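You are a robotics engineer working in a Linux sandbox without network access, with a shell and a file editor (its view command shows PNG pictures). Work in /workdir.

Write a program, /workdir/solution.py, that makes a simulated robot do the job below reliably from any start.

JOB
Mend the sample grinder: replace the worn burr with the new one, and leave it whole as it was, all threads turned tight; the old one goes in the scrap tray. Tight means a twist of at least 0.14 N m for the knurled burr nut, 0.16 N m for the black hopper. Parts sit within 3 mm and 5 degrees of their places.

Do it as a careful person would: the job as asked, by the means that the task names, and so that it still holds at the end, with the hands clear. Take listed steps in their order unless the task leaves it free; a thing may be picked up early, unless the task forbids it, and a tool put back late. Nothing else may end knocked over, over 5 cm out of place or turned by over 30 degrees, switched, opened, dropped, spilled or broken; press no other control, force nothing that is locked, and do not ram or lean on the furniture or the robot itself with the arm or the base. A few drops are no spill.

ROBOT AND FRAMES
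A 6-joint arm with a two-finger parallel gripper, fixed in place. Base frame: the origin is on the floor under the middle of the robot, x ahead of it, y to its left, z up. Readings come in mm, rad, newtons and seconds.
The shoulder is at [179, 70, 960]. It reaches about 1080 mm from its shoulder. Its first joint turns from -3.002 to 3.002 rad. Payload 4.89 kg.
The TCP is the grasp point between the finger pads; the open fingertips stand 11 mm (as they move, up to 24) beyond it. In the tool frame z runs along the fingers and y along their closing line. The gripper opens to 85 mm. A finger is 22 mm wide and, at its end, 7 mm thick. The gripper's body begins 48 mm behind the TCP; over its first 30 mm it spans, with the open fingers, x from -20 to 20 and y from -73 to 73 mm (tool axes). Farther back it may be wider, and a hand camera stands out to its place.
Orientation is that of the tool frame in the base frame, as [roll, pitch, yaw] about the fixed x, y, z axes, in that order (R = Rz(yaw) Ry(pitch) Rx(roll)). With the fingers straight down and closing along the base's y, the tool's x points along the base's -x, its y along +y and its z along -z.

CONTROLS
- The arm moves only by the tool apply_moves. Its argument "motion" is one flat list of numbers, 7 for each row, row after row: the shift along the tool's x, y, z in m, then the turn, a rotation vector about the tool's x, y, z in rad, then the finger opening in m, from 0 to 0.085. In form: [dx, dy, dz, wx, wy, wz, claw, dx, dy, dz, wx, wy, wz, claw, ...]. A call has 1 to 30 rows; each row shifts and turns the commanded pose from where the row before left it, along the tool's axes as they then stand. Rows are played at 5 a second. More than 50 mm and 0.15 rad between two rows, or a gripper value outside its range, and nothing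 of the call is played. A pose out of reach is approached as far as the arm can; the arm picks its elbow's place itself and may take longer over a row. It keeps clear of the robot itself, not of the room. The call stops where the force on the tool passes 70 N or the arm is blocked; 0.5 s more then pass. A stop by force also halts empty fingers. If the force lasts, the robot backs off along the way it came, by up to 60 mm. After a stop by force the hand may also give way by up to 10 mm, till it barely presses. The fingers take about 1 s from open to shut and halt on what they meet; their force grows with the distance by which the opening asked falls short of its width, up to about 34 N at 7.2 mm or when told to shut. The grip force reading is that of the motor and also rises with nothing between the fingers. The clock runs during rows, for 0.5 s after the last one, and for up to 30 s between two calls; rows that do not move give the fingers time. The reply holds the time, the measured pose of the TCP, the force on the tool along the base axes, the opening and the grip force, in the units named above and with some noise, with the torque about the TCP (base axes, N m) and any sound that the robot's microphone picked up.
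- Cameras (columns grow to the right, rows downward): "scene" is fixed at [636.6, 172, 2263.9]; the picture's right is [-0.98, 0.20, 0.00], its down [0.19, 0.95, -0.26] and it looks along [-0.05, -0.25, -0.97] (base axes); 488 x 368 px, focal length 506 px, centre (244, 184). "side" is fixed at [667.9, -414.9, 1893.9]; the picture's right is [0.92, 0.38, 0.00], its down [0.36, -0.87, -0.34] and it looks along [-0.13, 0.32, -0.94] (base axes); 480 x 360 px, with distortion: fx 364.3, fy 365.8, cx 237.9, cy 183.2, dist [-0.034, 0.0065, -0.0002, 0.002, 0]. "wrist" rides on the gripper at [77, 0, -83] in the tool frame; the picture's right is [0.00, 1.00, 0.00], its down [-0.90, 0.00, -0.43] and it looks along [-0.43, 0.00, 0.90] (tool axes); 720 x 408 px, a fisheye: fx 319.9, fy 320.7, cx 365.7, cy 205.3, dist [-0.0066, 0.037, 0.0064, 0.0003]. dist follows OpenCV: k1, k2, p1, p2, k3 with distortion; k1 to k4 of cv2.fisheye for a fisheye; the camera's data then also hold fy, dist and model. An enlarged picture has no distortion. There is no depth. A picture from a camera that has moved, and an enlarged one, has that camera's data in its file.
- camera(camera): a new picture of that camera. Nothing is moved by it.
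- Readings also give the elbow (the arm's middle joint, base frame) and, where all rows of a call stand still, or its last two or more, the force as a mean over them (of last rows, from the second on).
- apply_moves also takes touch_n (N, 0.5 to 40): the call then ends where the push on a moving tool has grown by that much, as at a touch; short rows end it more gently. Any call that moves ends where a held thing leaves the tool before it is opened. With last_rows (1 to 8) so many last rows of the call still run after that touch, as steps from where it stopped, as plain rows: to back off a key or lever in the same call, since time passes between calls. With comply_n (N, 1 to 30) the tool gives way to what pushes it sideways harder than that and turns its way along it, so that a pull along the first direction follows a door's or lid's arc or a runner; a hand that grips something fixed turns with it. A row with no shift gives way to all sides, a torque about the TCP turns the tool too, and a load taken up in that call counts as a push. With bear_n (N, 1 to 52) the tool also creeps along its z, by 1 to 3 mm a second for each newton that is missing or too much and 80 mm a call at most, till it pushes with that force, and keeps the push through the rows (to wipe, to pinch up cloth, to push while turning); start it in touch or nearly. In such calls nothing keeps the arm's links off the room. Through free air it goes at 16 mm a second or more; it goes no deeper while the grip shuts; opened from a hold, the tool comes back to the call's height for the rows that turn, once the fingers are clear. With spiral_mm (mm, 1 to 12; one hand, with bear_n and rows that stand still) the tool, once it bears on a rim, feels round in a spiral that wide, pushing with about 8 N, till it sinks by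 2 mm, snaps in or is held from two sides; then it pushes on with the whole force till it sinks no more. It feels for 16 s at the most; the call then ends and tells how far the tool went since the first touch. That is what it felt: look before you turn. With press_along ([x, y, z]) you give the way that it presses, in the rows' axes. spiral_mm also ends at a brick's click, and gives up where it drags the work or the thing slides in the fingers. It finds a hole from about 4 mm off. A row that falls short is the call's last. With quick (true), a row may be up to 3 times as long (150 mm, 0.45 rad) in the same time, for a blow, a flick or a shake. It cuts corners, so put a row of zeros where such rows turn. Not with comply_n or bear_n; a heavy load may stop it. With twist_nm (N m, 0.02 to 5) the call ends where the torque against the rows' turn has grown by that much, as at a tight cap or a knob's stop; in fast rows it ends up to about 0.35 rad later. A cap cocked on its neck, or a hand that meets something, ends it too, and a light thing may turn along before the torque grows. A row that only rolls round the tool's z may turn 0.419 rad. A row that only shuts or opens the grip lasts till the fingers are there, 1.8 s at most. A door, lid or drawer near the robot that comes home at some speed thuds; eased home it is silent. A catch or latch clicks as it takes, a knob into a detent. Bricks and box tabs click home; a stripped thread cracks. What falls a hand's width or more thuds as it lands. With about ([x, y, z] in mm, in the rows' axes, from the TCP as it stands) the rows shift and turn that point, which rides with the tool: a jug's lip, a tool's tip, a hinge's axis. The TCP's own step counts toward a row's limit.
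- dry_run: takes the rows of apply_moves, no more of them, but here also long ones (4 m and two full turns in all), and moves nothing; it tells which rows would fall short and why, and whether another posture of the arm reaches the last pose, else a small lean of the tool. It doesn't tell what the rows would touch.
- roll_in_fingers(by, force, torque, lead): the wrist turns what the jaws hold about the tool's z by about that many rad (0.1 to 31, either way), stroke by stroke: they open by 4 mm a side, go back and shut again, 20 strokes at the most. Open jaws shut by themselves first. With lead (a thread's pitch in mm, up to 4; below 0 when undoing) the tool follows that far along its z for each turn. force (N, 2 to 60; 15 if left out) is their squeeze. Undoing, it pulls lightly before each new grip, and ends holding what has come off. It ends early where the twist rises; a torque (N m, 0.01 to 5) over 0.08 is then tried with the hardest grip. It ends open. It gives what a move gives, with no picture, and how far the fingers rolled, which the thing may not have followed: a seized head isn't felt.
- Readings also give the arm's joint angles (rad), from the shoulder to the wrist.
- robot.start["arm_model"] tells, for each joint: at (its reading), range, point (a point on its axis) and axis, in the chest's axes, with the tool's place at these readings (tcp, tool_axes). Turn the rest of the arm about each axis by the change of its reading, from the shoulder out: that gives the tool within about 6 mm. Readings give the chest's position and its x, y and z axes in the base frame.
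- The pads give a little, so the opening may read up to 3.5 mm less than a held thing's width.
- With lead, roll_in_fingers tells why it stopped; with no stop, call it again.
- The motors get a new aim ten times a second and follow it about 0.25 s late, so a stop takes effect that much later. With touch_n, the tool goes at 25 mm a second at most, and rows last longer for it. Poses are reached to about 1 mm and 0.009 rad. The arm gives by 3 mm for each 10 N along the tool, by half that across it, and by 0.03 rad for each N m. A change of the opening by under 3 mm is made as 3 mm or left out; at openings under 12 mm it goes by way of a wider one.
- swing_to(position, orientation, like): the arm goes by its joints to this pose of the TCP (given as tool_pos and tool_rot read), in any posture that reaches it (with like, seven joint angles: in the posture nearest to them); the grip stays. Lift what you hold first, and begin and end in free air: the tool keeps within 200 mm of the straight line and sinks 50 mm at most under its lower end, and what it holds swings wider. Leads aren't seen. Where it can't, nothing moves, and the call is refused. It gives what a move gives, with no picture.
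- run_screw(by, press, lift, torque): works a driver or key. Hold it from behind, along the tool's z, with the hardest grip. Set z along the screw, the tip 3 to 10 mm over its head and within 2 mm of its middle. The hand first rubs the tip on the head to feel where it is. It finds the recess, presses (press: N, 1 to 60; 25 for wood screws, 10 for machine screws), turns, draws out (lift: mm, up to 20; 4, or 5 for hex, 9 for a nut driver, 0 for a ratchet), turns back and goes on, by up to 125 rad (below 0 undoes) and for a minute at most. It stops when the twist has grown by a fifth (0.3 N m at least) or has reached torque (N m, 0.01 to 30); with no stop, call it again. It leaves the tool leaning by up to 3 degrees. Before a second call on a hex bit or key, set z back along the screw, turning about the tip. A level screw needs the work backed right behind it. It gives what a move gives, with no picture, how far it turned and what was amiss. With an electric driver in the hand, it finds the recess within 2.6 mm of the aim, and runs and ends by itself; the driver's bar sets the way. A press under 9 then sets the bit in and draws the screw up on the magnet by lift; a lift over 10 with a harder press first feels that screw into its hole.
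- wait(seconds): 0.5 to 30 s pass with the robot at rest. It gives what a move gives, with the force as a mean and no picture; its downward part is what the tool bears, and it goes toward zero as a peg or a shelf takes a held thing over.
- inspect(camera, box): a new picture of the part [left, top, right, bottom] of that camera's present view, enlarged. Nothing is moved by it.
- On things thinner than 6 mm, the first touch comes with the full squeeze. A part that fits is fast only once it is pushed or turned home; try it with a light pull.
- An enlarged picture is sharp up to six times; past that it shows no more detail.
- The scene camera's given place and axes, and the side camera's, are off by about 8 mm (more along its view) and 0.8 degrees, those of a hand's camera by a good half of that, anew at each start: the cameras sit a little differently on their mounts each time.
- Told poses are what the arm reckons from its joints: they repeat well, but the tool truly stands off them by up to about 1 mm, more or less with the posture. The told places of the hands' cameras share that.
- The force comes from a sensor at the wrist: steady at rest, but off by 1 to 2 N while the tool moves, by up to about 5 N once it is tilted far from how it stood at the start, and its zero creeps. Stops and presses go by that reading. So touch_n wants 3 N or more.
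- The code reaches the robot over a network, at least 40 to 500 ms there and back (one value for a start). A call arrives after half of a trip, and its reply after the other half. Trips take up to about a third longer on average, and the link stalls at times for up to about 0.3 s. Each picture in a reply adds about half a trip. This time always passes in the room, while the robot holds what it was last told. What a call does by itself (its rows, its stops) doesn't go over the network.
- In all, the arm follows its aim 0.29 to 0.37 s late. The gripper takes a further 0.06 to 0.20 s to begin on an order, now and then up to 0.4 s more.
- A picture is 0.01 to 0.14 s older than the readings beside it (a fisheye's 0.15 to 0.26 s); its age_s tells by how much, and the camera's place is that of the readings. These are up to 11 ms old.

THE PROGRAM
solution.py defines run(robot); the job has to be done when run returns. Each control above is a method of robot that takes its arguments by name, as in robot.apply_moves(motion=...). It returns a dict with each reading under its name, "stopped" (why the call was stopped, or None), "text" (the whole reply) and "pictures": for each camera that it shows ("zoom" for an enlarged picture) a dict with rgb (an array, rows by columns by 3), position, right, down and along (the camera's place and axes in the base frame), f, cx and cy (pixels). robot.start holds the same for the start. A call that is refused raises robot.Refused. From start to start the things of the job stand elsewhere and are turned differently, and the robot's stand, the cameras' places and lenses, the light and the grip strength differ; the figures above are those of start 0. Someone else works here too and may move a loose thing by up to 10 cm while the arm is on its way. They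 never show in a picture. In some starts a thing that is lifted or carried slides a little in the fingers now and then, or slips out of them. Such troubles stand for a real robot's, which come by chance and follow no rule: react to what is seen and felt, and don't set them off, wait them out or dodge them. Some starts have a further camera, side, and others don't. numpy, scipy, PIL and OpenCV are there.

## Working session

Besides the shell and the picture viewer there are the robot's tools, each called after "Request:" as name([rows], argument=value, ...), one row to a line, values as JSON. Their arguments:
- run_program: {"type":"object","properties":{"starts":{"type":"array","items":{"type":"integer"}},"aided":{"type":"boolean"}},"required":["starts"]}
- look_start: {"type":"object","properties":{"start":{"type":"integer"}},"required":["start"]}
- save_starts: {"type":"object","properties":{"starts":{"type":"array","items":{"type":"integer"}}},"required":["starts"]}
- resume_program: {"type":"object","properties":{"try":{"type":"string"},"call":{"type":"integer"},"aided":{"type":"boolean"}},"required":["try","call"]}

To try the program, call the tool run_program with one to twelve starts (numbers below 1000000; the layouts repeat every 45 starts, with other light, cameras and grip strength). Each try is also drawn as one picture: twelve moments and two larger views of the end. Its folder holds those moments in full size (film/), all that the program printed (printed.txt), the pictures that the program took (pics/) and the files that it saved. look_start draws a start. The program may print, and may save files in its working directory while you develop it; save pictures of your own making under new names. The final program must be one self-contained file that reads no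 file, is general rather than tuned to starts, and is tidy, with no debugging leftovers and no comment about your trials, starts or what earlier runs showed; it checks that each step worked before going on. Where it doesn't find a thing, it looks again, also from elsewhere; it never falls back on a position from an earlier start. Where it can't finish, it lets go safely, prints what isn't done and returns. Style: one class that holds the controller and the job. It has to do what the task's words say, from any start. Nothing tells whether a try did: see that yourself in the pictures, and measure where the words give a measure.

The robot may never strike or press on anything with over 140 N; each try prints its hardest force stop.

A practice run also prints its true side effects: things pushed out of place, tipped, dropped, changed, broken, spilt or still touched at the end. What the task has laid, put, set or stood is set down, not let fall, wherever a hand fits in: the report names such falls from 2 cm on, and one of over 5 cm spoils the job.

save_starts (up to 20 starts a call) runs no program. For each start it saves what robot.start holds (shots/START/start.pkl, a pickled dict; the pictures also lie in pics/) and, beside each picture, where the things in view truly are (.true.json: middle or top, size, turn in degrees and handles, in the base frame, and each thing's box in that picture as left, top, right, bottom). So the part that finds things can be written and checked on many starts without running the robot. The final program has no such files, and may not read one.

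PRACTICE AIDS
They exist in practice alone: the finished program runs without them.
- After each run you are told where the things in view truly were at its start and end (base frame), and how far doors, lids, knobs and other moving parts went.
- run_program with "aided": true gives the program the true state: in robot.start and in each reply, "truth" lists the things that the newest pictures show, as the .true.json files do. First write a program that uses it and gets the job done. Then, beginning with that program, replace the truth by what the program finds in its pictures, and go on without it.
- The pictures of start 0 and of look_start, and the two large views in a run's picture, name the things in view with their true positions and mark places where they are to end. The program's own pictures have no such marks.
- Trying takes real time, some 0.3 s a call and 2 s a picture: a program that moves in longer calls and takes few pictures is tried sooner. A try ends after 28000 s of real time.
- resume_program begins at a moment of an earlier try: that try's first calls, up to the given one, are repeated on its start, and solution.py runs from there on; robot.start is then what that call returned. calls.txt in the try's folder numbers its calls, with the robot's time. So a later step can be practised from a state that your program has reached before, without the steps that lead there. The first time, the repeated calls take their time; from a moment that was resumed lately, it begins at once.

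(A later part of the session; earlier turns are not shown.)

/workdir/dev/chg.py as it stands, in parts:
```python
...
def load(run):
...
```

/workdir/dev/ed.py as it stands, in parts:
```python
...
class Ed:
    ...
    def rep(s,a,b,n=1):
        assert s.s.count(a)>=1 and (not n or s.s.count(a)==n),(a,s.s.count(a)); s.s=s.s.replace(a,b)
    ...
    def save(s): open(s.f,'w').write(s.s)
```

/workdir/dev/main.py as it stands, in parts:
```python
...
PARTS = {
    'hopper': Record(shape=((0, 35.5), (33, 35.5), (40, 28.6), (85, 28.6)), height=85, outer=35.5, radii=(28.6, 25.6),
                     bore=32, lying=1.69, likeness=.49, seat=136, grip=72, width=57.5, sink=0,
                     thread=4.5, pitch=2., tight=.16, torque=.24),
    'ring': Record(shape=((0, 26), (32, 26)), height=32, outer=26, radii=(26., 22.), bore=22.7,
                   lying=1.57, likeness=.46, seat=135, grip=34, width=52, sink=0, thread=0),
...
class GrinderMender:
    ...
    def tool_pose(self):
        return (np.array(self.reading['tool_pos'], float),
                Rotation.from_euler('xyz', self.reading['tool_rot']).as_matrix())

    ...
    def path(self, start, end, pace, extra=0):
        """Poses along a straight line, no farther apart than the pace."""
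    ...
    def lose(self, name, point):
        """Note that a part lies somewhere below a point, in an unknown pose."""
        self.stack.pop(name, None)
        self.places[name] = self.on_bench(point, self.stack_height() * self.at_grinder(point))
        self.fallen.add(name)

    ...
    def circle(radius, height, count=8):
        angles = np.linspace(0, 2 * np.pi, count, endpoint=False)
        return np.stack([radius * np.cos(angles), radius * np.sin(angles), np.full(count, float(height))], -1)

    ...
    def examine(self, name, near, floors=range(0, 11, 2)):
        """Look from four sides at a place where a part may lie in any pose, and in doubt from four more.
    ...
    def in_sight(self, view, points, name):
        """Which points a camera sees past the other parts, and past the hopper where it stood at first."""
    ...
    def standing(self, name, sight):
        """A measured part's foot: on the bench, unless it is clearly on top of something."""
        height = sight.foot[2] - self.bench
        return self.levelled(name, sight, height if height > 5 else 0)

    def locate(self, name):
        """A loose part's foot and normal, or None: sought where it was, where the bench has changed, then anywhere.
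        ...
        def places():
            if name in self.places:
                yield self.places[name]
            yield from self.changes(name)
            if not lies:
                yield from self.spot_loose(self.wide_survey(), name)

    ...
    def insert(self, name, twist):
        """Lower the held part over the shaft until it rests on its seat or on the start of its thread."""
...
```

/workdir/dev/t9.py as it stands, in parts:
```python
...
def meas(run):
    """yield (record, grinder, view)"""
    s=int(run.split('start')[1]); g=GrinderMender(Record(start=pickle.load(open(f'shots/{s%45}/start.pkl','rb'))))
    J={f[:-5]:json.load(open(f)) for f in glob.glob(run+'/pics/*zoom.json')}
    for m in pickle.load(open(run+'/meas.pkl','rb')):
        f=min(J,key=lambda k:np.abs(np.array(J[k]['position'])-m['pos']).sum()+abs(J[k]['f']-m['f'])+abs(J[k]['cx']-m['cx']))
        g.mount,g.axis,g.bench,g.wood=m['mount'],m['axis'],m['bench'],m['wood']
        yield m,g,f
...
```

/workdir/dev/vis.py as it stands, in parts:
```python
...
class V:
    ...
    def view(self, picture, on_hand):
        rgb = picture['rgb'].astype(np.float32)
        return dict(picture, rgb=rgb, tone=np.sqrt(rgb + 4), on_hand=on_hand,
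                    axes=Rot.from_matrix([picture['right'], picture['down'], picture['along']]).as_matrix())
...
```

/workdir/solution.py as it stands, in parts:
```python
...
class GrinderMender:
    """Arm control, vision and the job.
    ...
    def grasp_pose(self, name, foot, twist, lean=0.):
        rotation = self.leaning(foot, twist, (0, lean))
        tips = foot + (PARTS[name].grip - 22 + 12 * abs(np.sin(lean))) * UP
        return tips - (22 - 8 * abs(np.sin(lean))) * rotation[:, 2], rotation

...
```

```bash
cd /workdir && ls runs/040_start189 | head; ls runs/040_start189/pics | wc -l; ls runs/040_start189/pics | grep -E '^(25[0-4])' ; grep -n "" runs/040_start189/log.txt | sed -n 60,140p
```

```text
calls.txt
film
film.png
lie0174.pkl
lie0187.pkl
lie0205.pkl
lie0218.pkl
lie0236.pkl
lie0249.pkl
lie0268.pkl
252
250_zoom.json
250_zoom.png
252_zoom.json
252_zoom.png
254_zoom.json
254_zoom.png
60: 100  184.5    m nut r=0.92 q=0.97 c=(784.9 -339.4 1092.3) n=(0.0 0.0) err(-0.1 -0.4 0.8) truetilt 0 (0.05 0.80)True
61: 100  184.5 < look_at_grinder axis (785.0 -339.4 910.8)
62: 103  191.4 > unscrew nut
63: 104  194.8    roll -5.5 p-axis (-0.1 0.4 194.1) F (-0.5 -0.2 -0.3) Tz 0.02 op 20.8 gf 25.3
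64: 109  205.7    roll -5.5 p-axis (-0.3 0.2 194.9) F (-0.6 -0.6 0.1) Tz 0.02 op 20.8 gf 26.1
65: 114  217.0    roll -5.5 p-axis (-0.2 0.4 196.1) F (-0.8 -0.5 0.2) Tz -0.01 op 20.0 gf 29.7
66: 119  227.6    roll -5.5 p-axis (0.0 0.4 197.3) F (-0.4 0.5 0.2) Tz 0.0 op 20.8 gf 25.3
67: 124  238.4    roll -5.5 p-axis (-0.1 0.1 198.2) F (0.7 -0.3 -0.1) Tz 0.0 op 20.8 gf 24.4
68: 129  249.2    roll -5.5 p-axis (-0.1 0.3 199.5) F (0.3 0.1 0.6) Tz -0.01 op 20.8 gf 25.6
69: 134  260.4    roll -5.5 p-axis (0.1 -0.1 200.4) F (-0.1 0.4 -0.2) Tz 0.03 op 20.0 gf 29.9
70: 136  262.8 > put_aside
71: 136  262.8 > set_down (628.9 -363.1 910.8) (1.6) (7.0)
72: 140  272.2 > look_in_hand
73: 141  272.2    m nut r=0.86 q=0.99 c=(628.9 -363.0 949.6) n=(0.2 -0.5) err(-0.1 0.1 0.1) truetilt 0 (-0.07 0.46)True
74: 142  272.2    m nut r=0.87 q=0.98 c=(628.8 -363.1 949.9) n=(0.3 -0.5) err(0.7 -0.1 0.4) truetilt 0 (-0.05 0.51)True
75: 142  272.2 < look_in_hand True foot (-0.0 0.4 25.9) n (0.2 -0.4)
76: 143  275.9    ~ {'touch_n': 4.0} stopped in row 12: touch p (628.9 -363.2 936.5) F (0.2 -0.1 0.8) op 20.0
77: 145  278.4 > discard worn burr
78: 145  278.4 > find_tray
79: 147  282.3    . tray (1.152)
80: 147  282.3 < find_tray tray (602.4 -249.1 932.8) 1.15 true [602.0, -249.0, 914.0]
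81: 147  282.3 > look_at_grinder (0.0)
82: 150  285.6    m neck r=0.97 q=1.00 c=(784.4 -338.9 1058.2) n=(0.0 0.0) vs axis(-0.6 0.5 0.7) (-0.17 -0.25)True
83: 150  285.6 < look_at_grinder axis (784.6 -339.0 910.8)
84: 154  295.8 > put_in_tray
85: 154  295.8 > set_down (602.4 -249.1 914.8) (1.2)
86: 155  299.9    ~ {} heard: thud p (647.1 -355.1 1045.9) F (0.2 0.0 0.1) op 51.6
87: 160  304.5 DROP worn burr from (-137 -16 135) to (-111 -63 11) tilt 0
88: 160  304.5 > lose worn burr (647.1 -355.3 1046.1)
89: 160  304.5 ! set_down InterruptedError('the worn burr slipped out of the fingers')
90: 160  304.5 ! put_in_tray InterruptedError('the worn burr slipped out of the fingers')
91: 160  304.5 ! discard InterruptedError('the worn burr slipped out of the fingers')
92: 160  304.5 > clear_hand
93: 163  308.1 > discard worn burr
94: 163  308.1 > find_tray
95: 165  312.3    . tray (1.153)
96: 165  312.3 < find_tray tray (602.4 -249.1 932.8) 1.15 true [602.0, -249.0, 914.0]
97: 166  312.3    m worn burr r=0.28 q=0.41 c=(576.4 -255.2 948.1) n=(0.0 0.0) err(-97.6 146.8 14.1) truetilt 0 (-0.18 -0.28)False
98: 174  330.0    lie worn burr score 0.33 c=(581.1 -249.9 929.6) n=(-0.88 -0.34 -0.34) tilt 110 err (-92.9 152.1 7.6) truetilt 0 yaw -138.0
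99: 174  330.0 > find_tray
100: 176  350.7    . tray (1.161)
101: 176  350.7 < find_tray tray (602.4 -249.1 932.8) 1.16 true [602.0, -249.0, 914.0]
102: 176  350.7 > pick worn burr
103: 176  350.7 > find_loose worn burr
104: 179  353.3    m worn burr r=0.90 q=0.97 c=(675.7 -403.3 931.2) n=(0.0 0.0) err(1.7 -1.3 -2.8) truetilt 0 (0.25 0.34)True
105: 187  370.8    lie worn burr score 0.90 c=(674.7 -402.0 922.8) n=(0.00 0.00 1.00) tilt 0 err (0.7 0.0 0.8) truetilt 0 yaw -138.0
106: 190  395.6    m worn burr r=0.18 q=0.62 c=(675.6 -397.2 937.0) n=(0.0 0.0) err(1.6 4.8 3.0) truetilt 0 (-0.03 -0.08)False
107: 190  395.6 ! pick InterruptedError('the worn burr is no longer where it was')
108: 190  395.6 ! discard InterruptedError('the worn burr is no longer where it was')
109: 190  395.6 > clear_hand
110: 194  400.0    m hopper r=0.73 q=0.95 c=(629.1 -446.2 997.0) n=(0.0 0.0) err(0.1 -0.2 2.5) truetilt 0 (-0.15 -0.26)True
111: 194  400.0 TRACK hopper (629.6 -447.5 910.8) -> (629.3 -446.2 910.8) true [629.0, -446.0, 952.0]
112: 194  400.0 > discard worn burr
113: 194  400.0 > find_tray
114: 196  404.1    . tray (1.160)
115: 196  404.1 < find_tray tray (602.4 -249.1 932.8) 1.16 true [602.0, -249.0, 914.0]
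116: 197  404.1    m worn burr r=0.24 q=0.43 c=(573.4 -258.9 936.5) n=(0.0 0.0) err(-100.6 143.1 2.5) truetilt 0 (-0.18 -0.28)False
117: 205  422.2    lie worn burr score 0.34 c=(618.5 -283.1 925.6) n=(0.69 0.63 -0.34) tilt 110 err (-55.5 118.9 3.6) truetilt 0 yaw -138.0
118: 205  422.2 > find_tray
119: 207  442.8    . tray (1.156)
120: 207  442.8 < find_tray tray (602.4 -249.1 932.8) 1.16 true [602.0, -249.0, 914.0]
121: 207  442.8 > pick worn burr
122: 207  442.8 > find_loose worn burr
123: 210  445.9    m worn burr r=0.85 q=0.97 c=(675.2 -402.3 930.8) n=(0.0 0.0) err(1.2 -0.3 -3.2) truetilt 0 (0.25 0.34)True
124: 218  463.7    lie worn burr score 0.82 c=(674.5 -402.5 922.8) n=(0.00 0.00 1.00) tilt 0 err (0.5 -0.5 0.8) truetilt 0 yaw -138.0
125: 221  487.5    m worn burr r=0.21 q=0.67 c=(683.1 -401.9 932.0) n=(0.0 0.0) err(9.1 0.1 -2.0) truetilt 0 (-0.06 -0.09)False
126: 221  487.5 ! pick InterruptedError('the worn burr is no longer where it was')
127: 221  487.5 ! discard InterruptedError('the worn burr is no longer where it was')
128: 221  487.5 > clear_hand
129: 225  491.9    m hopper r=0.74 q=0.96 c=(629.0 -446.4 997.0) n=(0.0 0.0) err(0.0 -0.4 2.5) truetilt 0 (-0.15 -0.25)True
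130: 225  491.9 TRACK hopper (629.3 -446.2 910.8) -> (629.3 -446.4 910.8) true [629.0, -446.0, 952.0]
131: 225  491.9 > discard worn burr
132: 225  491.9 > find_tray
133: 227  495.8    . tray (1.157)
134: 227  495.8 < find_tray tray (602.4 -249.1 932.8) 1.16 true [602.0, -249.0, 914.0]
135: 228  495.8    m worn burr r=0.30 q=0.52 c=(570.7 -261.2 938.8) n=(0.0 0.0) err(-103.3 140.8 4.8) truetilt 0 (-0.18 -0.28)False
136: 236  513.3    lie worn burr score 0.36 c=(557.3 -290.7 935.6) n=(-0.42 -0.84 -0.34) tilt 110 err (-116.7 111.3 13.6) truetilt 0 yaw -138.0
137: 236  513.3 > find_tray
138: 238  534.5    . tray (1.163)
139: 238  534.5 < find_tray tray (602.4 -249.1 932.8) 1.16 true [602.0, -249.0, 914.0]
140: 238  534.5 > pick worn burr
```

```bash
cd /workdir && grep -nE "DROP|drop|slipped|! |> lose|> turn_over|> lay_down" runs/040_start187/log.txt | head -60
```

```text
26:  59  134.6 DROP hopper from (-0 0 249) to (-0 -0 183) tilt 0
27:  59  134.6 > lose hopper (648.8 -362.7 1158.7)
28:  59  134.6 ! remove InterruptedError('the hopper slipped out of the fingers')
94: 176  409.9 DROP worn burr from (73 0 230) to (28 0 158) tilt 0
95: 176  409.9 > lose worn burr (722.1 -363.0 1139.6)
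96: 176  409.9 ! set_down InterruptedError('the worn burr slipped out of the fingers')
97: 176  409.9 ! put_in_tray InterruptedError('the worn burr slipped out of the fingers')
98: 176  409.9 ! discard InterruptedError('the worn burr slipped out of the fingers')
140: 377 1223.7 > lose worn burr (648.9 -363.0 909.9)
141: 377 1223.7 ! find_loose InterruptedError('the worn burr was not found on the bench')
142: 377 1223.7 ! pick InterruptedError('the worn burr was not found on the bench')
143: 377 1223.7 ! discard InterruptedError('the worn burr was not found on the bench')
206: 699 2515.8 > turn_over worn burr
207: 704 2557.2 ! turn_over InterruptedError('the fingers did not get hold of the worn burr')
208: 704 2557.2 ! find_loose InterruptedError('the fingers did not get hold of the worn burr')
209: 704 2557.2 ! pick InterruptedError('the fingers did not get hold of the worn burr')
210: 704 2557.2 ! discard InterruptedError('the fingers did not get hold of the worn burr')
251: 882 3227.1 > lose worn burr (648.9 -363.0 909.9)
252: 882 3227.1 ! find_loose InterruptedError('the worn burr was not found on the bench')
253: 882 3227.1 ! pick InterruptedError('the worn burr was not found on the bench')
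254: 882 3227.1 ! discard InterruptedError('the worn burr was not found on the bench')
326:1233 4589.5 > lose worn burr (648.9 -363.0 909.9)
327:1233 4589.5 ! find_loose InterruptedError('the worn burr was not found on the bench')
328:1233 4589.5 ! pick InterruptedError('the worn burr was not found on the bench')
329:1233 4589.5 ! discard InterruptedError('the worn burr was not found on the bench')
365:1394 5167.0 > turn_over worn burr
366:1398 5203.2 > lay_down
374:1422 5272.9 ! pick InterruptedError('the worn burr is no longer where it was')
375:1422 5272.9 ! discard InterruptedError('the worn burr is no longer where it was')
```

```bash
cd /workdir && python3 -c "
from PIL import Image
ims=[Image.open(f'runs/040_start189/pics/{n}_zoom.png').convert('RGB') for n in (250,252,254)]
print([i.size for i in ims])
W=sum(i.size[0] for i in ims);H=max(i.size[1] for i in ims)
o=Image.new('RGB',(W,H));x=0
for i in ims: o.paste(i,(x,0));x+=i.size[0]
o.thumbnail((1400,700));o.save('/tmp/a.png')
"; sed -n 245,258p runs/040_start189/calls.txt | cut -c1-200; sed -n 90,145p runs/040_start187/log.txt | cut -c1-170
```

```text
[(720, 720), (720, 720), (720, 720)]
245 547.0 s inspect
246 550.9 s apply_moves
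247 551.0 s inspect
248 554.9 s apply_moves
249 554.9 s inspect
250 574.8 s apply_moves
251 577.6 s apply_moves
252 578.9 s apply_moves
253 578.9 s inspect
254 580.4 s apply_moves
255 583.2 s apply_moves
256 583.3 s camera
257 583.5 s inspect
258 587.3 s apply_moves
 166  387.8    m neck r=0.98 q=1.00 c=(648.9 -363.0 1056.6) n=(0.0 0.0) vs axis(-0.5 0.6 -0.1) (-0.17 -0.26)True
 166  387.8 < look_at_grinder axis (648.9 -363.0 909.9)
 170  401.6 > put_in_tray
 170  401.6 > set_down (758.8 -165.2 913.9) (0.0)
 176  409.9 DROP worn burr from (73 0 230) to (28 0 158) tilt 0
 176  409.9 > lose worn burr (722.1 -363.0 1139.6)
 176  409.9 ! set_down InterruptedError('the worn burr slipped out of the fingers')
 176  409.9 ! put_in_tray InterruptedError('the worn burr slipped out of the fingers')
 176  409.9 ! discard InterruptedError('the worn burr slipped out of the fingers')
 176  409.9 > clear_hand
 179  414.5 > discard worn burr
 179  414.5 > find_tray
 181  419.3    . tray (1.083)
 181  419.3 < find_tray tray (758.8 -165.2 931.9) 1.08 true [759.0, -165.0, 914.0]
 182  419.3    m worn burr r=0.36 q=0.61 c=(734.5 -195.0 946.7) n=(0.0 0.0) err(57.5 168.0 -133.3) truetilt 0 (-0.17 -0.27)False
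 190  441.3    lie worn burr score 0.37 c=(798.8 -167.8 924.7) n=(-0.75 -0.57 -0.34) tilt 110 err (121.8 195.2 -143.3) truetilt 0 yaw 173.0
 198  476.0    lie worn burr score 0.34 c=(805.6 -167.8 924.8) n=(0.94 0.09 -0.34) tilt 110 err (128.6 195.2 -143.2) truetilt 0 yaw 173.0
 198  476.0 > find_tray
 200  509.4    . tray (1.092)
 200  509.4 < find_tray tray (758.8 -165.2 931.9) 1.09 true [759.0, -165.0, 914.0]
 200  509.4 > pick worn burr
 200  509.4 > find_loose worn burr
 210  534.5    lie worn burr score 0.37 c=(691.5 -316.2 928.8) n=(0.63 0.69 -0.34) tilt 110 err (14.5 46.8 -139.2) truetilt 0 yaw 173.0
 218  569.4    lie worn burr score 0.30 c=(724.7 -319.6 924.8) n=(-0.26 0.90 -0.34) tilt 110 err (47.7 43.4 -143.2) truetilt 0 yaw 173.0
 218  569.4 > changes worn burr
 234  640.1    m hopper r=0.49 q=0.52 c=(532.4 -210.9 994.0) n=(0.0 0.0) err(1.4 -4.9 -0.5) truetilt 0 (-0.11 -0.19)True
 235  640.1    m ring r=0.30 q=0.64 c=(880.9 -236.5 941.2) n=(0.0 0.0) err(62.9 42.5 -0.8) truetilt 0 (-0.15 -0.20)False
 236  640.1    m worn burr r=0.98 q=1.00 c=(650.4 -165.4 929.1) n=(0.0 0.0) err(-26.6 197.6 -150.9) truetilt 0 (-0.23 -0.36)True
 244  664.4    lie worn burr score 0.31 c=(601.7 -215.3 934.8) n=(-0.17 0.92 -0.34) tilt 110 err (-75.3 147.7 -133.2) truetilt 0 yaw 173.0
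 252  697.2    lie worn burr score 0.36 c=(604.6 -276.9 924.8) n=(0.94 0.09 -0.34) tilt 110 err (-72.4 86.1 -143.2) truetilt 0 yaw 173.0
 260  731.3    lie worn burr score 0.36 c=(603.8 -276.9 924.8) n=(0.94 0.09 -0.34) tilt 110 err (-73.2 86.1 -143.2) truetilt 0 yaw 173.0
 263  765.3    m worn burr r=0.32 q=0.65 c=(801.3 -279.9 949.8) n=(0.0 0.0) err(124.3 83.1 -130.2) truetilt 0 (0.01 -0.10)False
 264  765.3    m worn burr r=0.95 q=1.00 c=(648.3 -164.7 928.3) n=(0.0 0.0) err(-28.7 198.3 -151.7) truetilt 0 (-0.19 -0.28)False
 272  787.8    lie worn burr score 0.38 c=(690.2 -279.5 924.8) n=(-0.94 0.00 -0.34) tilt 110 err (13.2 83.5 -143.2) truetilt 0 yaw 173.0
 280  823.2    lie worn burr score 0.34 c=(683.4 -240.3 926.8) n=(-0.09 0.94 -0.34) tilt 110 err (6.4 122.7 -141.2) truetilt 0 yaw 173.0
 283  857.7    m worn burr r=0.54 q=0.97 c=(483.9 -339.5 898.4) n=(0.0 0.0) err(-193.1 23.5 -181.6) truetilt 0 (0.10 0.92)False
 291  879.5    lie worn burr score 0.34 c=(488.6 -227.7 931.9) n=(0.00 0.00 1.00) tilt 0 err (-188.4 135.3 -136.1) truetilt 0 yaw 173.0
 301  924.3    lie worn burr score 0.34 c=(624.6 -431.9 926.8) n=(-0.00 -0.94 -0.34) tilt 110 err (-52.4 -68.9 -141.2) truetilt 0 yaw 173.0
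 304  944.1    m worn burr r=0.97 q=1.00 c=(649.1 -164.7 928.0) n=(0.0 0.0) err(-27.9 198.3 -152.0) truetilt 0 (-0.23 -0.36)True
 312  965.6    lie worn burr score 0.29 c=(601.6 -215.1 934.8) n=(-0.17 0.92 -0.34) tilt 110 err (-75.4 147.9 -133.2) truetilt 0 yaw 173.0
 320  999.2    lie worn burr score 0.37 c=(691.1 -275.8 924.8) n=(-0.94 0.00 -0.34) tilt 110 err (14.1 87.2 -143.2) truetilt 0 yaw 173.0
 328 1032.3    lie worn burr score 0.33 c=(691.1 -274.9 924.8) n=(-0.94 0.00 -0.34) tilt 110 err (14.1 88.1 -143.2) truetilt 0 yaw 173.0
 328 1032.3 > wide_survey
 339 1086.4    m worn burr r=0.94 q=1.00 c=(649.2 -167.1 928.3) n=(0.0 0.0) err(-27.8 195.9 -151.7) truetilt 0 (-0.19 -0.29)False
 347 1108.7    lie worn burr score 0.30 c=(603.0 -214.3 934.8) n=(-0.17 0.92 -0.34) tilt 110 err (-74.0 148.7 -133.2) truetilt 0 yaw 173.0
 350 1127.8    m worn burr r=0.64 q=0.99 c=(485.0 -331.9 897.8) n=(0.0 0.0) err(-192.0 31.1 -182.2) truetilt 0 (0.09 0.87)False
 351 1127.8    m worn burr r=0.33 q=0.72 c=(521.8 -257.9 945.0) n=(0.0 0.0) err(-155.2 105.1 -135.0) truetilt 0 (-0.11 -0.20)False
 359 1150.2    lie worn burr score 0.34 c=(473.1 -335.1 924.8) n=(-0.49 -0.80 -0.34) tilt 110 err (-203.9 27.9 -143.2) truetilt 0 yaw 173.0
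 369 1191.1    lie worn burr score 0.45 c=(811.5 -304.0 924.8) n=(-0.17 -0.92 -0.34) tilt 110 err (134.5 59.0 -143.2) truetilt 0 yaw 173.0
 377 1223.7    lie worn burr score 0.42 c=(811.5 -304.0 924.8) n=(-0.17 -0.92 -0.34) tilt 110 err (134.5 59.0 -143.2) truetilt 0 yaw 173.0
 377 1223.7 > lose worn burr (648.9 -363.0 909.9)
 377 1223.7 ! find_loose InterruptedError('the worn burr was not found on the bench')
 377 1223.7 ! pick InterruptedError('the worn burr was not found on the bench')
 377 1223.7 ! discard InterruptedError('the worn burr was not found on the bench')
 377 1223.7 > clear_hand
 380 1254.7 > discard worn burr
```

View /tmp/a.png

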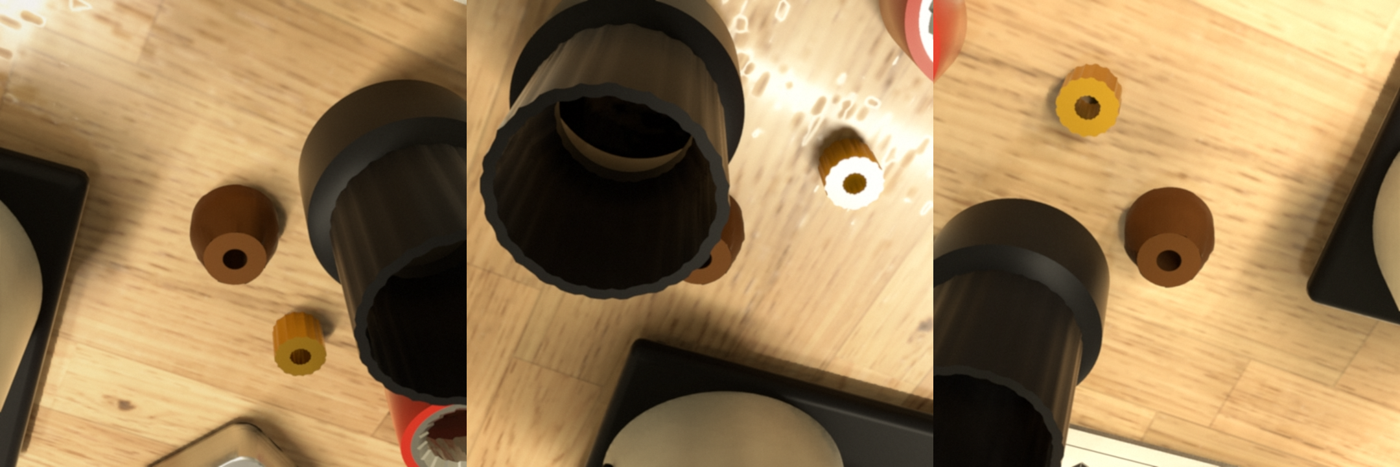

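```bash
cd /workdir && grep -nE "inspect|camera" runs/040_start189/calls.txt | awk -F: '{print NR": "$2}' | grep -E " (190|221|253) " ; ls runs/040_start189/pics | grep png | sed -n 50,130p | tr '\n' ' '; python3 - <<'E'
import pickle
m=pickle.load(open('/workdir/runs/040_start189/meas.pkl','rb'))
print(type(m), len(m)); print(m[-1] if not isinstance(m[-1],(tuple,list,dict)) else [type(x) for x in m[-1]])
E
```

```text
59: 190 395.6 s inspect
75: 221 487.6 s inspect
91: 253 578.9 s inspect
198_zoom.png 200_zoom.png 203_zoom.png 205_zoom.png 207_zoom.png 210_wrist.png 212_wrist.png 213_zoom.png 215_zoom.png 217_zoom.png 219_zoom.png 222_zoom.png 226_zoom.png 229_wrist.png 230_zoom.png 232_wrist.png 233_zoom.png 235_zoom.png 238_zoom.png 240_zoom.png 242_zoom.png 245_wrist.png 247_wrist.png 248_zoom.png 250_zoom.png 252_zoom.png 254_zoom.png 256_zoom.png 260_zoom.png 263_wrist.png 264_zoom.png 266_wrist.png 267_zoom.png 269_zoom.png 271_zoom.png 273_zoom.png 276_zoom.png 278_wrist.png 280_wrist.png 281_zoom.png 284_zoom.png 286_zoom.png 288_zoom.png 290_zoom.png 295_zoom.png 298_wrist.png 299_zoom.png 301_wrist.png 302_zoom.png 304_zoom.png 306_zoom.png 308_zoom.png 310_zoom.png 313_wrist.png 315_wrist.png 316_zoom.png 318_zoom.png 320_zoom.png 322_zoom.png 324_zoom.png 329_zoom.png 332_wrist.png 333_zoom.png 335_wrist.png 336_zoom.png 338_zoom.png 340_zoom.png 342_zoom.png 344_zoom.png 347_wrist.png 349_wrist.png 350_zoom.png 352_zoom.png 354_zoom.png 356_zoom.png 358_zoom.png 362_zoom.png <class 'list'> 40
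[<class 'str'>, <class 'str'>, <class 'str'>, <class 'str'>, <class 'str'>, <class 'str'>, <class 'str'>, <class 'str'>, <class 'str'>, <class 'str'>, <class 'str'>, <class 'str'>, <class 'str'>, <class 'str'>, <class 'str'>, <class 'str'>]
```

```bash
cd /workdir && python3 -c "
from PIL import Image
ims=[Image.open(f'runs/040_start189/pics/{n}_zoom.png').convert('RGB') for n in (226,260,295)]
W=sum(i.size[0] for i in ims);H=max(i.size[1] for i in ims)
o=Image.new('RGB',(W,H));x=0
for i in ims: o.paste(i,(x,0));x+=i.size[0]
o.thumbnail((1200,400));o.save('/tmp/a.png')
"; sed -n 160,215p runs/040_start187/log.txt | cut -c1-150 | grep -vE "^ *[0-9]+ +[0-9.]+ +m "
```

```text
 432 1420.0    lie worn burr score 0.32 c=(694.1 -191.7 934.8) n=(-0.80 -0.49 -0.34) tilt 110 err (17.1 171.3 -133.2) truetilt 0 yaw 173.0
 440 1455.2    lie worn burr score 0.36 c=(608.0 -275.6 924.8) n=(-0.00 -0.94 -0.34) tilt 110 err (-69.0 87.4 -143.2) truetilt 0 yaw 173.0
 452 1498.7    lie worn burr score 0.36 c=(691.4 -273.5 926.8) n=(-0.94 0.00 -0.34) tilt 110 err (14.4 89.5 -141.2) truetilt 0 yaw 173.0
 462 1544.4    lie worn burr score 0.38 c=(600.4 -404.7 926.8) n=(-0.80 -0.49 -0.34) tilt 110 err (-76.6 -41.7 -141.2) truetilt 0 yaw 173.0
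 470 1579.2    lie worn burr score 0.36 c=(596.2 -408.9 924.7) n=(-0.75 -0.57 -0.34) tilt 110 err (-80.8 -45.9 -143.3) truetilt 0 yaw 173.0
 481 1632.9    lie worn burr score 0.34 c=(493.8 -233.3 925.9) n=(0.00 0.00 1.00) tilt 0 err (-183.2 129.7 -142.1) truetilt 0 yaw 173.0
 492 1678.6    lie worn burr score 0.35 c=(642.2 -323.8 928.8) n=(-0.26 0.90 -0.34) tilt 110 err (-34.8 39.2 -139.2) truetilt 0 yaw 173.0
 492 1678.6 > wide_survey
 511 1744.2    lie worn burr score 0.32 c=(693.9 -191.4 934.8) n=(-0.84 -0.42 -0.34) tilt 110 err (16.9 171.6 -133.2) truetilt 0 yaw 173.0
 522 1788.4    lie worn burr score 0.34 c=(473.9 -335.6 924.8) n=(-0.49 -0.80 -0.34) tilt 110 err (-203.1 27.4 -143.2) truetilt 0 yaw 173.0
 533 1830.3    lie worn burr score 0.46 c=(811.5 -304.0 924.8) n=(-0.26 -0.90 -0.34) tilt 110 err (134.5 59.0 -143.2) truetilt 0 yaw 173.0
 541 1865.4    lie worn burr score 0.43 c=(811.5 -304.0 924.8) n=(-0.26 -0.90 -0.34) tilt 110 err (134.5 59.0 -143.2) truetilt 0 yaw 173.0
 541 1865.4 > pick worn burr
 541 1865.4 > find_loose worn burr
 551 1917.8    lie worn burr score 0.42 c=(814.9 -304.9 924.8) n=(-0.09 -0.94 -0.34) tilt 110 err (137.9 58.1 -143.2) truetilt 0 yaw 173.0
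 559 1952.0    lie worn burr score 0.41 c=(811.5 -304.0 924.8) n=(-0.26 -0.90 -0.34) tilt 110 err (134.5 59.0 -143.2) truetilt 0 yaw 173.0
 559 1952.0 > changes worn burr
 583 2035.5    lie worn burr score 0.35 c=(608.0 -275.6 924.8) n=(-0.00 -0.94 -0.34) tilt 110 err (-69.0 87.4 -143.2) truetilt 0 yaw 173.0
 594 2077.5    lie worn burr score 0.36 c=(690.6 -274.4 924.8) n=(-0.94 0.00 -0.34) tilt 110 err (13.6 88.6 -143.2) truetilt 0 yaw 173.0
 604 2123.9    lie worn burr score 0.37 c=(593.6 -408.1 924.8) n=(-0.80 -0.49 -0.34) tilt 110 err (-83.4 -45.1 -143.2) truetilt 0 yaw 173.0
 612 2156.8    lie worn burr score 0.36 c=(595.3 -408.9 924.7) n=(-0.75 -0.57 -0.34) tilt 110 err (-81.7 -45.9 -143.3) truetilt 0 yaw 173.0
 623 2210.8    lie worn burr score 0.33 c=(495.9 -236.7 929.9) n=(0.00 0.00 1.00) tilt 0 err (-181.1 126.3 -138.1) truetilt 0 yaw 173.0
 634 2252.3    lie worn burr score 0.31 c=(693.6 -190.3 934.8) n=(-0.84 -0.42 -0.34) tilt 110 err (16.6 172.7 -133.2) truetilt 0 yaw 173.0
 642 2286.4    lie worn burr score 0.36 c=(637.5 -323.0 932.7) n=(-0.34 0.88 -0.34) tilt 110 err (-39.5 40.0 -135.3) truetilt 0 yaw 173.0
 650 2321.2    lie worn burr score 0.33 c=(607.8 -276.2 924.8) n=(-0.09 -0.94 -0.34) tilt 110 err (-69.2 86.8 -143.2) truetilt 0 yaw 173.0
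 650 2321.2 > wide_survey
 669 2402.8    lie worn burr score 0.31 c=(693.1 -188.8 934.8) n=(-0.84 -0.42 -0.34) tilt 110 err (16.1 174.2 -133.2) truetilt 0 yaw 173.0
 681 2443.6    lie worn burr score 0.34 c=(473.9 -335.6 924.8) n=(-0.49 -0.80 -0.34) tilt 110 err (-203.1 27.4 -143.2) truetilt 0 yaw 173.0
 691 2484.9    lie worn burr score 0.47 c=(814.0 -304.4 924.8) n=(-0.09 -0.94 -0.34) tilt 110 err (137.0 58.6 -143.2) truetilt 0 yaw 173.0
 699 2515.8    lie worn burr score 0.42 c=(812.3 -304.4 924.8) n=(-0.17 -0.92 -0.34) tilt 110 err (135.3 58.6 -143.2) truetilt 0 yaw 173.0
 699 2515.8 > turn_over worn burr
 704 2557.2 ! turn_over InterruptedError('the fingers did not get hold of the worn burr')
 704 2557.2 ! find_loose InterruptedError('the fingers did not get hold of the worn burr')
 704 2557.2 ! pick InterruptedError('the fingers did not get hold of the worn burr')
 704 2557.2 ! discard InterruptedError('the fingers did not get hold of the worn burr')
 704 2557.2 > clear_hand
 708 2562.8 > discard worn burr
 708 2562.8 > find_tray
```

View /tmp/a.png

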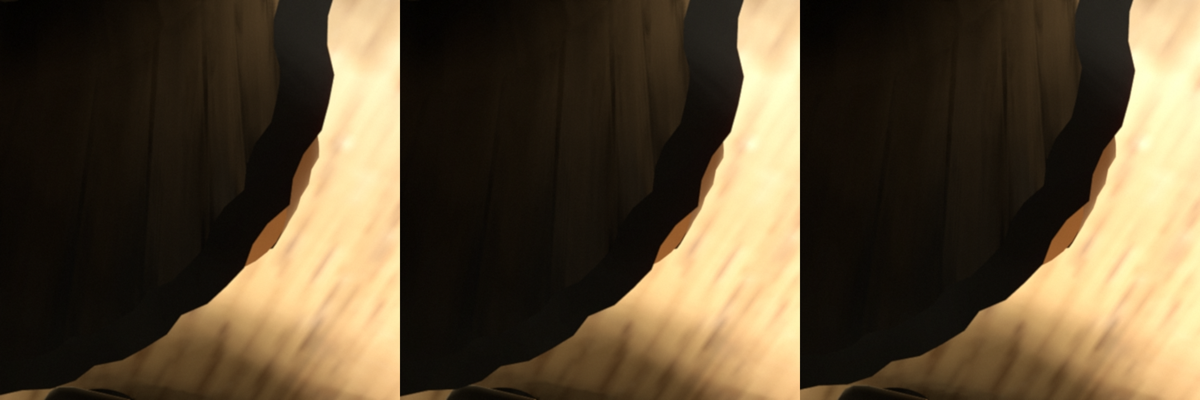

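```bash
cd /workdir && ls runs/040_start184 | grep -v lie; for s in 184 185 186 188 189 190; do echo == $s; grep -hE "DROP|thud|> lay_down|! [a-z_]+ " runs/040_start$s/log.txt | grep -vE "! (set_down|put_|discard|remove|fit|pick)" | cut -c1-150 | head -14; done; cat dev/x6.py
```

```text
calls.txt
film
film.png
log.txt
meas.pkl
pics
printed.txt
solution.py
survey.pkl
== 184
  55  107.0    ~ {} heard: thud p (669.6 -248.5 1145.3) F (-0.3 -0.1 1.1) op 75.2
  60  111.8 DROP hopper from (-65 111 235) to (-180 133 34) tilt 97
 101  215.7 > lay_down
 140  306.2    ~ {} heard: thud p (656.1 -225.4 1072.6) F (-0.2 0.1 1.1) op 70.0
 145  310.9 DROP ring from (-78 135 162) to (-61 107 16) tilt 0
 289  583.6 DROP nut from (72 144 46) to (72 144 7) tilt 0
 433  858.1    ~ {} heard: thud p (692.8 -289.1 1190.2) F (0.1 0.3 0.4) op 76.4
 438  862.9 DROP hopper from (-41 71 280) to (-194 132 34) tilt 97
 490  991.2 > lay_down
== 185
== 186
  60  120.7 DROP hopper from (88 51 258) to (143 113 34) tilt 97
  81  170.4 > lay_down
  84  185.2 ! lay_down InterruptedError('the hopper could not be laid down')
  84  185.2 ! turn_over InterruptedError('the hopper could not be laid down')
  84  185.2 ! find_loose InterruptedError('the hopper could not be laid down')
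  86  188.1 > lay_down
 131  292.3 DROP ring from (43 -25 240) to (1 -0 157) tilt 13
 148  322.0    ~ {} heard: thud | hardest press of base, trunk or arm so far: 77 N | stopped in row 6: the held thing left the tool p (716.2 -318.5 11
 297  659.1 DROP new burr from (34 177 52) to (-0 198 12) tilt 0
== 188
  59  129.7 DROP hopper from (0 1 278) to (-0 1 183) tilt 0
 100  215.6    ~ {} heard: thud p (638.2 -376.8 1149.6) F (0.1 0.0 0.0) op 69.9
 105  221.1 DROP ring from (71 -41 240) to (238 -166 16) tilt 180
 150  343.0 > lay_down
 173  418.1 > lay_down
 402  924.0    ~ {} heard: thud p (669.3 -335.6 1149.4) F (0.0 0.0 0.7) op 69.9
 407  929.5 DROP ring from (103 -0 240) to (242 -27 26) tilt 90
 452 1059.9 > lay_down
 478 1138.3 > lay_down
 539 1275.7 DROP hopper from (239 -90 92) to (246 -86 42) tilt 0
== 189
  75  141.1 DROP ring from (-0 -0 240) to (-1 0 150) tilt 0
 155  299.9    ~ {} heard: thud p (647.1 -355.1 1045.9) F (0.2 0.0 0.1) op 51.6
 160  304.5 DROP worn burr from (-137 -16 135) to (-111 -63 11) tilt 0
== 190

def run(robot):
    spy=Spy(robot); d=Dbg(spy); T=spy.truth
    rng=np.random.default_rng(int(abs(robot.start['pictures']['scene']['position'][0]*1000))+SEED)
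    plain=spy.apply_moves; drops=[]
    def apply_moves(motion,**kw):
        rows=np.array(motion).reshape(-1,7); moving=np.flatnonzero(np.abs(rows[:,:6]).sum(1)>0)
        if d.held and not kw and not d.retries and RATE and not d.held_askew() and rng.random()<1-(1-RATE)**len(moving):
            k=rng.choice(moving); name=d.held; claw=rows[0,6]
            rows=np.vstack([rows,np.zeros((3,7))])[:k+3]; rows[k:,6]=min(PARTS[name].width+18,85)/1000
            plain(motion=[float(x) for x in rows.ravel()]); spy.wait(seconds=.5)
            p=plain(motion=[0.,0,0,0,0,0,rows[-1,6]]*2)
            spy.wait(seconds=2); spy.camera(camera='scene'); spy.camera(camera='wrist'); t=T[NAMES[name]]
            spy.say('DROP',name,'from',f1(np.array(p['tool_pos'])-d.axis,0),'to',f1(np.array(t['centre'])-d.axis,0),'tilt',t['tilt'])
            return dict(p,opening=0.)
        return plain(motion=motion,**kw)
    spy.apply_moves=apply_moves
    d.run()
SEED=3; RATE=1/60
```

```bash
cd /workdir && cat dev/ed.py && cat > /tmp/e13.py <<'E'
import sys; sys.path.insert(0,'/workdir/dev')
from ed import Ed
e=Ed()
e.rep('''    def close_up(self, centre, radius):
        """An enlarged wrist picture of a level disc, or None if that is out of view."""
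        position, rotation = self.tool_pose()
        lens = dict(self.lens, position=position + rotation @ self.lens['position'],
                    axes=self.lens['axes'] @ rotation.T)
''','''    def wrist_lens(self):
        position, rotation = self.tool_pose()
        return dict(self.lens, position=position + rotation @ self.lens['position'],
                    axes=self.lens['axes'] @ rotation.T)

    def close_up(self, centre, radius):
        """An enlarged wrist picture of a level disc, or None if that is out of view."""
        lens = self.wrist_lens()
''')
e.rep('''        if sight is None:
            raise InterruptedError(f'the {name} is no longer where it was')
        self.places[name] = self.standing(name, sight)
''','''        if sight is not None:
            self.places[name] = self.standing(name, sight)
        elif self.in_sight(self.wrist_lens(), foot + self.circle(part.radii[0], part.height), name).all():
            raise InterruptedError(f'the {name} is no longer where it was')
''')
e.rep('''            if self.locate(name) is not None:
                return
            lie = self.examine(name, self.axis, range(141 if 'burr' in name else 132, 183, 3))
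            if lie is None:
                raise InterruptedError(f'the {name} was not found')
''','''            loose = self.locate(name)
            if loose is not None and loose.score > PARTS[name].likeness + DOUBT:
                return
            lie = self.examine(name, self.axis, range(141 if 'burr' in name else 132, 183, 3))
            if loose is not None and (lie is None or lie.score < loose.score):
                return
            self.lose(name, self.axis)
            if lie is None:
                raise InterruptedError(f'the {name} was not found')
''')
e.rep("if lie.score > PARTS[name].likeness + .06:","if lie.score > PARTS[name].likeness + DOUBT:")
e.rep("if not part.likeness - .06 < lie.score < least:","if not part.likeness - DOUBT < lie.score < least:")
e.rep("part.likeness + .12),","part.likeness + 2 * DOUBT),")
e.rep("ATTEMPTS = 6\n","DOUBT = .06  # a match that is this close to a part's likeness is uncertain\nATTEMPTS = 8\n")
e.save()
E
python3 /tmp/e13.py && diff dev/main_v12.py dev/main.py; awk 'length>120' dev/main.py; cp dev/main.py dev/main_v13.py; cat final.sh mk.sh
```

```text
import re
class Ed:
    def __init__(s,f='/workdir/dev/main.py'): s.f=f; s.s=open(f).read()
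    def rep(s,a,b,n=1):
        assert s.s.count(a)>=1 and (not n or s.s.count(a)==n),(a,s.s.count(a)); s.s=s.s.replace(a,b)
    def span(s,name):
        m=re.search(r'    def '+name+r'\(.*?(?=\n\n    (def |@|# ----)|\n\n\ndef run)',s.s,re.S); assert m,name; return m
    def method(s,name,body): m=s.span(name); s.s=s.s[:m.start()]+body.strip('\n')+s.s[m.end():]
    def after(s,name,body): m=s.span(name); s.s=s.s[:m.end()]+'\n\n'+body.strip('\n')+s.s[m.end():]
    def drop(s,name): m=s.span(name); s.s=s.s[:m.start()]+s.s[m.end()+2:]
    def save(s): open(s.f,'w').write(s.s)
47c47,48
< ATTEMPTS = 6
---
> DOUBT = .06  # a match that is this close to a part's likeness is uncertain
> ATTEMPTS = 8
395,396c396
<     def close_up(self, centre, radius):
<         """An enlarged wrist picture of a level disc, or None if that is out of view."""
---
>     def wrist_lens(self):
398c398
<         lens = dict(self.lens, position=position + rotation @ self.lens['position'],
---
>         return dict(self.lens, position=position + rotation @ self.lens['position'],
399a400,403
> 
>     def close_up(self, centre, radius):
>         """An enlarged wrist picture of a level disc, or None if that is out of view."""
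>         lens = self.wrist_lens()
707c711
<         for twists, offset, least in (((-2.35, -.8, .8, 2.35), -60, part.likeness + .12),
---
>         for twists, offset, least in (((-2.35, -.8, .8, 2.35), -60, part.likeness + 2 * DOUBT),
715c719
<             if not part.likeness - .06 < lie.score < least:
---
>             if not part.likeness - DOUBT < lie.score < least:
1057c1061
<                 if lie.score > PARTS[name].likeness + .06:
---
>                 if lie.score > PARTS[name].likeness + DOUBT:
1333c1337,1339
<         if sight is None:
---
>         if sight is not None:
>             self.places[name] = self.standing(name, sight)
>         elif self.in_sight(self.wrist_lens(), foot + self.circle(part.radii[0], part.height), name).all():
1335d1340
<         self.places[name] = self.standing(name, sight)
1530c1535,1536
<             if self.locate(name) is not None:
---
>             loose = self.locate(name)
>             if loose is not None and loose.score > PARTS[name].likeness + DOUBT:
1532a1539,1541
>             if loose is not None and (lie is None or lie.score < loose.score):
>                 return
>             self.lose(name, self.axis)
#!/bin/bash
# dev/main.py without the logging hooks -> solution.py
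cd /workdir; python3 - <<'PY'
import re,ast
s=open('dev/main.py').read()
s=re.sub(r'    def note(_lie)?\(self, \*a\):\n        pass\n\n','',s)
s=re.sub(r' +self\.note(_lie)?\(.*\n','',s)
assert 'note' not in s
ast.parse(s); open('solution.py','w').write(s)
PY
#!/bin/bash
cd /workdir; cat dev/main.py dev/wrap.py $1 > solution.py; python3 -c "import ast;ast.parse(open('solution.py').read())"
```

```bash
cd /workdir && ./mk.sh dev/x6.py
```

```text
(no output)
```

Request:
run_program(starts=[187,189], aided=true)

```text
start 187: the program ran to its end; ended at 2401 s after 786 calls; force stops 0; side effects: none; picture: runs/041_start187/film.png
truly, at the start (base frame, mm): sample grinder middle [650.0, -340.0, 999.0], turned 177.0 degrees; new burr middle [648.0, -166.0, 922.0], turned -175.0 degrees; red cutting ring middle [649.0, -363.0, 1061.0], turned 177.0 degrees; knurled burr nut middle [649.0, -363.0, 1084.0], turned 177.0 degrees; black hopper middle [649.0, -363.0, 1088.0], turned 177.0 degrees; worn burr middle [649.0, -363.0, 1065.0], turned 177.0 degrees; scrap top [759.0, -165.0, 914.0], turned -150.0 degrees
truly, at the end (base frame, mm): sample grinder middle [649.0, -340.0, 999.0], turned -180.0 degrees; new burr middle [648.0, -363.0, 1065.0], turned 165.0 degrees; red cutting ring middle [649.0, -363.0, 1061.0], turned -180.0 degrees; knurled burr nut middle [649.0, -362.0, 1084.0], turned 118.0 degrees; black hopper middle [649.0, -362.0, 1089.0], turned -57.0 degrees; worn burr middle [758.0, -165.0, 926.0], turned -67.0 degrees; scrap top [759.0, -165.0, 914.0], turned -150.0 degrees; grinder leaflet middle [642.0, -558.0, 1043.0], turned 177.0 degrees; scrap tray middle [759.0, -165.0, 921.0], turned -150.0 degrees
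truly, parts that move: top sink unit drawer slides from 0 (shut) to 475 (open) mm: 0 at the start, 0 to 0 on the way, 0 at the end; second sink unit drawer slides from 0 (shut) to 475 (open) mm: 0 at the start, 0 to 0 on the way, 0 at the end
Setback: the hopper slipped out of the fingers.
Setback: the worn burr slipped out of the fingers.
Setback: the worn burr was not found on the bench.
The grinder is mended.

start 189: the program ran to its end; ended at 1062 s after 514 calls; force stops 0; side effects: none; picture: runs/041_start189/film.png
truly, at the start (base frame, mm): sample grinder middle [782.0, -317.0, 999.0], turned -174.0 degrees; new burr middle [454.0, -386.0, 922.0], turned 140.0 degrees; red cutting ring middle [785.0, -339.0, 1061.0], turned -174.0 degrees; knurled burr nut middle [785.0, -339.0, 1084.0], turned -174.0 degrees; black hopper middle [785.0, -339.0, 1088.0], turned -174.0 degrees; worn burr middle [785.0, -339.0, 1065.0], turned -174.0 degrees; scrap top [602.0, -249.0, 914.0], turned 150.0 degrees
truly, at the end (base frame, mm): sample grinder middle [782.0, -317.0, 999.0], turned -174.0 degrees; new burr middle [785.0, -339.0, 1065.0], turned 162.0 degrees; red cutting ring middle [785.0, -339.0, 1061.0], turned 150.0 degrees; knurled burr nut middle [785.0, -339.0, 1084.0], turned 38.0 degrees; black hopper middle [785.0, -339.0, 1089.0], turned 58.0 degrees; worn burr middle [603.0, -249.0, 926.0], turned -109.0 degrees; scrap top [602.0, -249.0, 914.0], turned 150.0 degrees; grinder leaflet middle [664.0, -605.0, 1043.0], turned -176.0 degrees; scrap tray middle [602.0, -249.0, 921.0], turned 150.0 degrees
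truly, parts that move: top sink unit drawer slides from 0 (shut) to 475 (open) mm: 0 at the start, 0 to 0 on the way, 0 at the end; second sink unit drawer slides from 0 (shut) to 475 (open) mm: 0 at the start, 0 to 0 on the way, 0 at the end
Setback: the ring slipped out of the fingers.
Setback: the nut slipped out of the fingers.
Setback: the ring slipped out of the fingers.
The grinder is mended.
```

```bash
cd /workdir && ./final.sh && python3 - <<'E'
import pickle,glob,numpy as np,importlib.util,types
spec=importlib.util.spec_from_file_location('s','solution.py'); s=importlib.util.module_from_spec(spec); spec.loader.exec_module(s)
st=pickle.load(open(sorted(glob.glob('shots/*/start.pkl'))[0],'rb'))
m=s.GrinderMender(types.SimpleNamespace(start=st,Refused=ValueError))
m.axis=np.array([785,-339,910.8]); m.bench=910.8
m.places={'hopper':np.array([629.,-446,910.8]),'nut':np.array([629.,-363,910.8]),'worn burr':np.array([674.5,-402,910.8])}
foot=m.places['worn burr']; part=s.PARTS['worn burr']
from scipy.spatial.transform import Rotation
for tw in np.linspace(-2.8,2.8,8):
    p,r=m.grasp_pose('worn burr',foot,tw); p=p+37*s.UP
    m.reading=dict(st,tool_pos=p,tool_rot=Rotation.from_matrix(r).as_euler('xyz'))
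    print(round(tw,1),(m.wrist_lens()['position']-foot).round(),m.in_sight(m.wrist_lens(),foot+m.circle(part.radii[0],part.height),'worn burr').all())
E
python3 -m pyflakes solution.py 2>&1 | head; grep -nE "note|open\(|pickle|truth|print" solution.py; wc -l solution.py; sed -n 770,800p solution.py
```

```text
-2.8 [ 70. -32. 147.] True
-2.0 [ 71.  28. 147.] False
-1.2 [ 29.  71. 147.] False
-0.4 [-30.  70. 147.] True
0.4 [-71.  27. 147.] True
1.2 [-69. -32. 147.] False
2.0 [-25. -72. 147.] False
2.8 [ 34. -68. 147.] True
python3.13: No module named pyflakes
1644:                print(f'Setback: {trouble}.')
1657:            print('The grinder is mended.')
1659:            print(f'Giving up: {trouble}. Not done: {", ".join(step[0] for step in steps)}.')
1664 solution.py
                cost += 600 * abs(lean[0]) + 300 * abs(lean[1]) + self.awkwardness(pose, claw, name)
                grasps.append(Record(cost=cost, pose=pose, width=width, claw=claw))
        return min(grasps, key=lambda grasp: grasp.cost)

    def shove(self, name, lie):
        """Push a toppled part along its own axis toward the roomier side, with shut fingers."""
        part = PARTS[name]
        middle = self.on_bench(self.middle(name, lie), part.outer + 20)
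        options = []
        for way in self.unit(lie.normal * [[1, 1, 0], [-1, -1, 0]]):
            goal = self.on_bench(middle + 90 * way)
            cramped = (max(30 - self.room(name, goal), 0) + max(90 - self.inland(goal), 0)) ** 2
            for twist in np.linspace(-2.8, 2.8, 15):
                for lean in (0, .3, -.3):
                    rotation = self.leaning(middle, twist, (0, lean))
                    poses = [(middle + (run - part.height / 2) * way + 16 * (-UP - rotation[:, 2]), rotation)
                             for run in (-28, 25, 78)]
                    options.append((3 * cramped + sum(self.awkwardness(pose, 0, name) for pose in poses), poses))
        start, _, end = min(options, key=lambda option: option[0])[1]
        self.claw = 0.
        self.travel(start[0] - (2 * part.outer + 20) * start[1][:, 2], start[1])
        if not self.feel(*start, 5.):
            self.feel(*end, 8.)
            self.places[name] = self.on_bench(middle + self.aim[0] - start[0])
        self.glide((self.aim[0] - (2 * part.outer + 20) * start[1][:, 2], start[1]), pace=15.)

    def turn_over(self, name, lie):
        """Pick up a toppled part and lay it down more nearly upright; or shove it, where grasps have failed."""
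        middle = self.middle(name, lie)
        others = [miss for miss in self.misses if np.linalg.norm((miss[0] - middle)[:2]) > 40]
        if len(self.misses) - len(others) >= 2 and abs(lie.normal[2]) < .5 and not self.at_grinder(middle):
```

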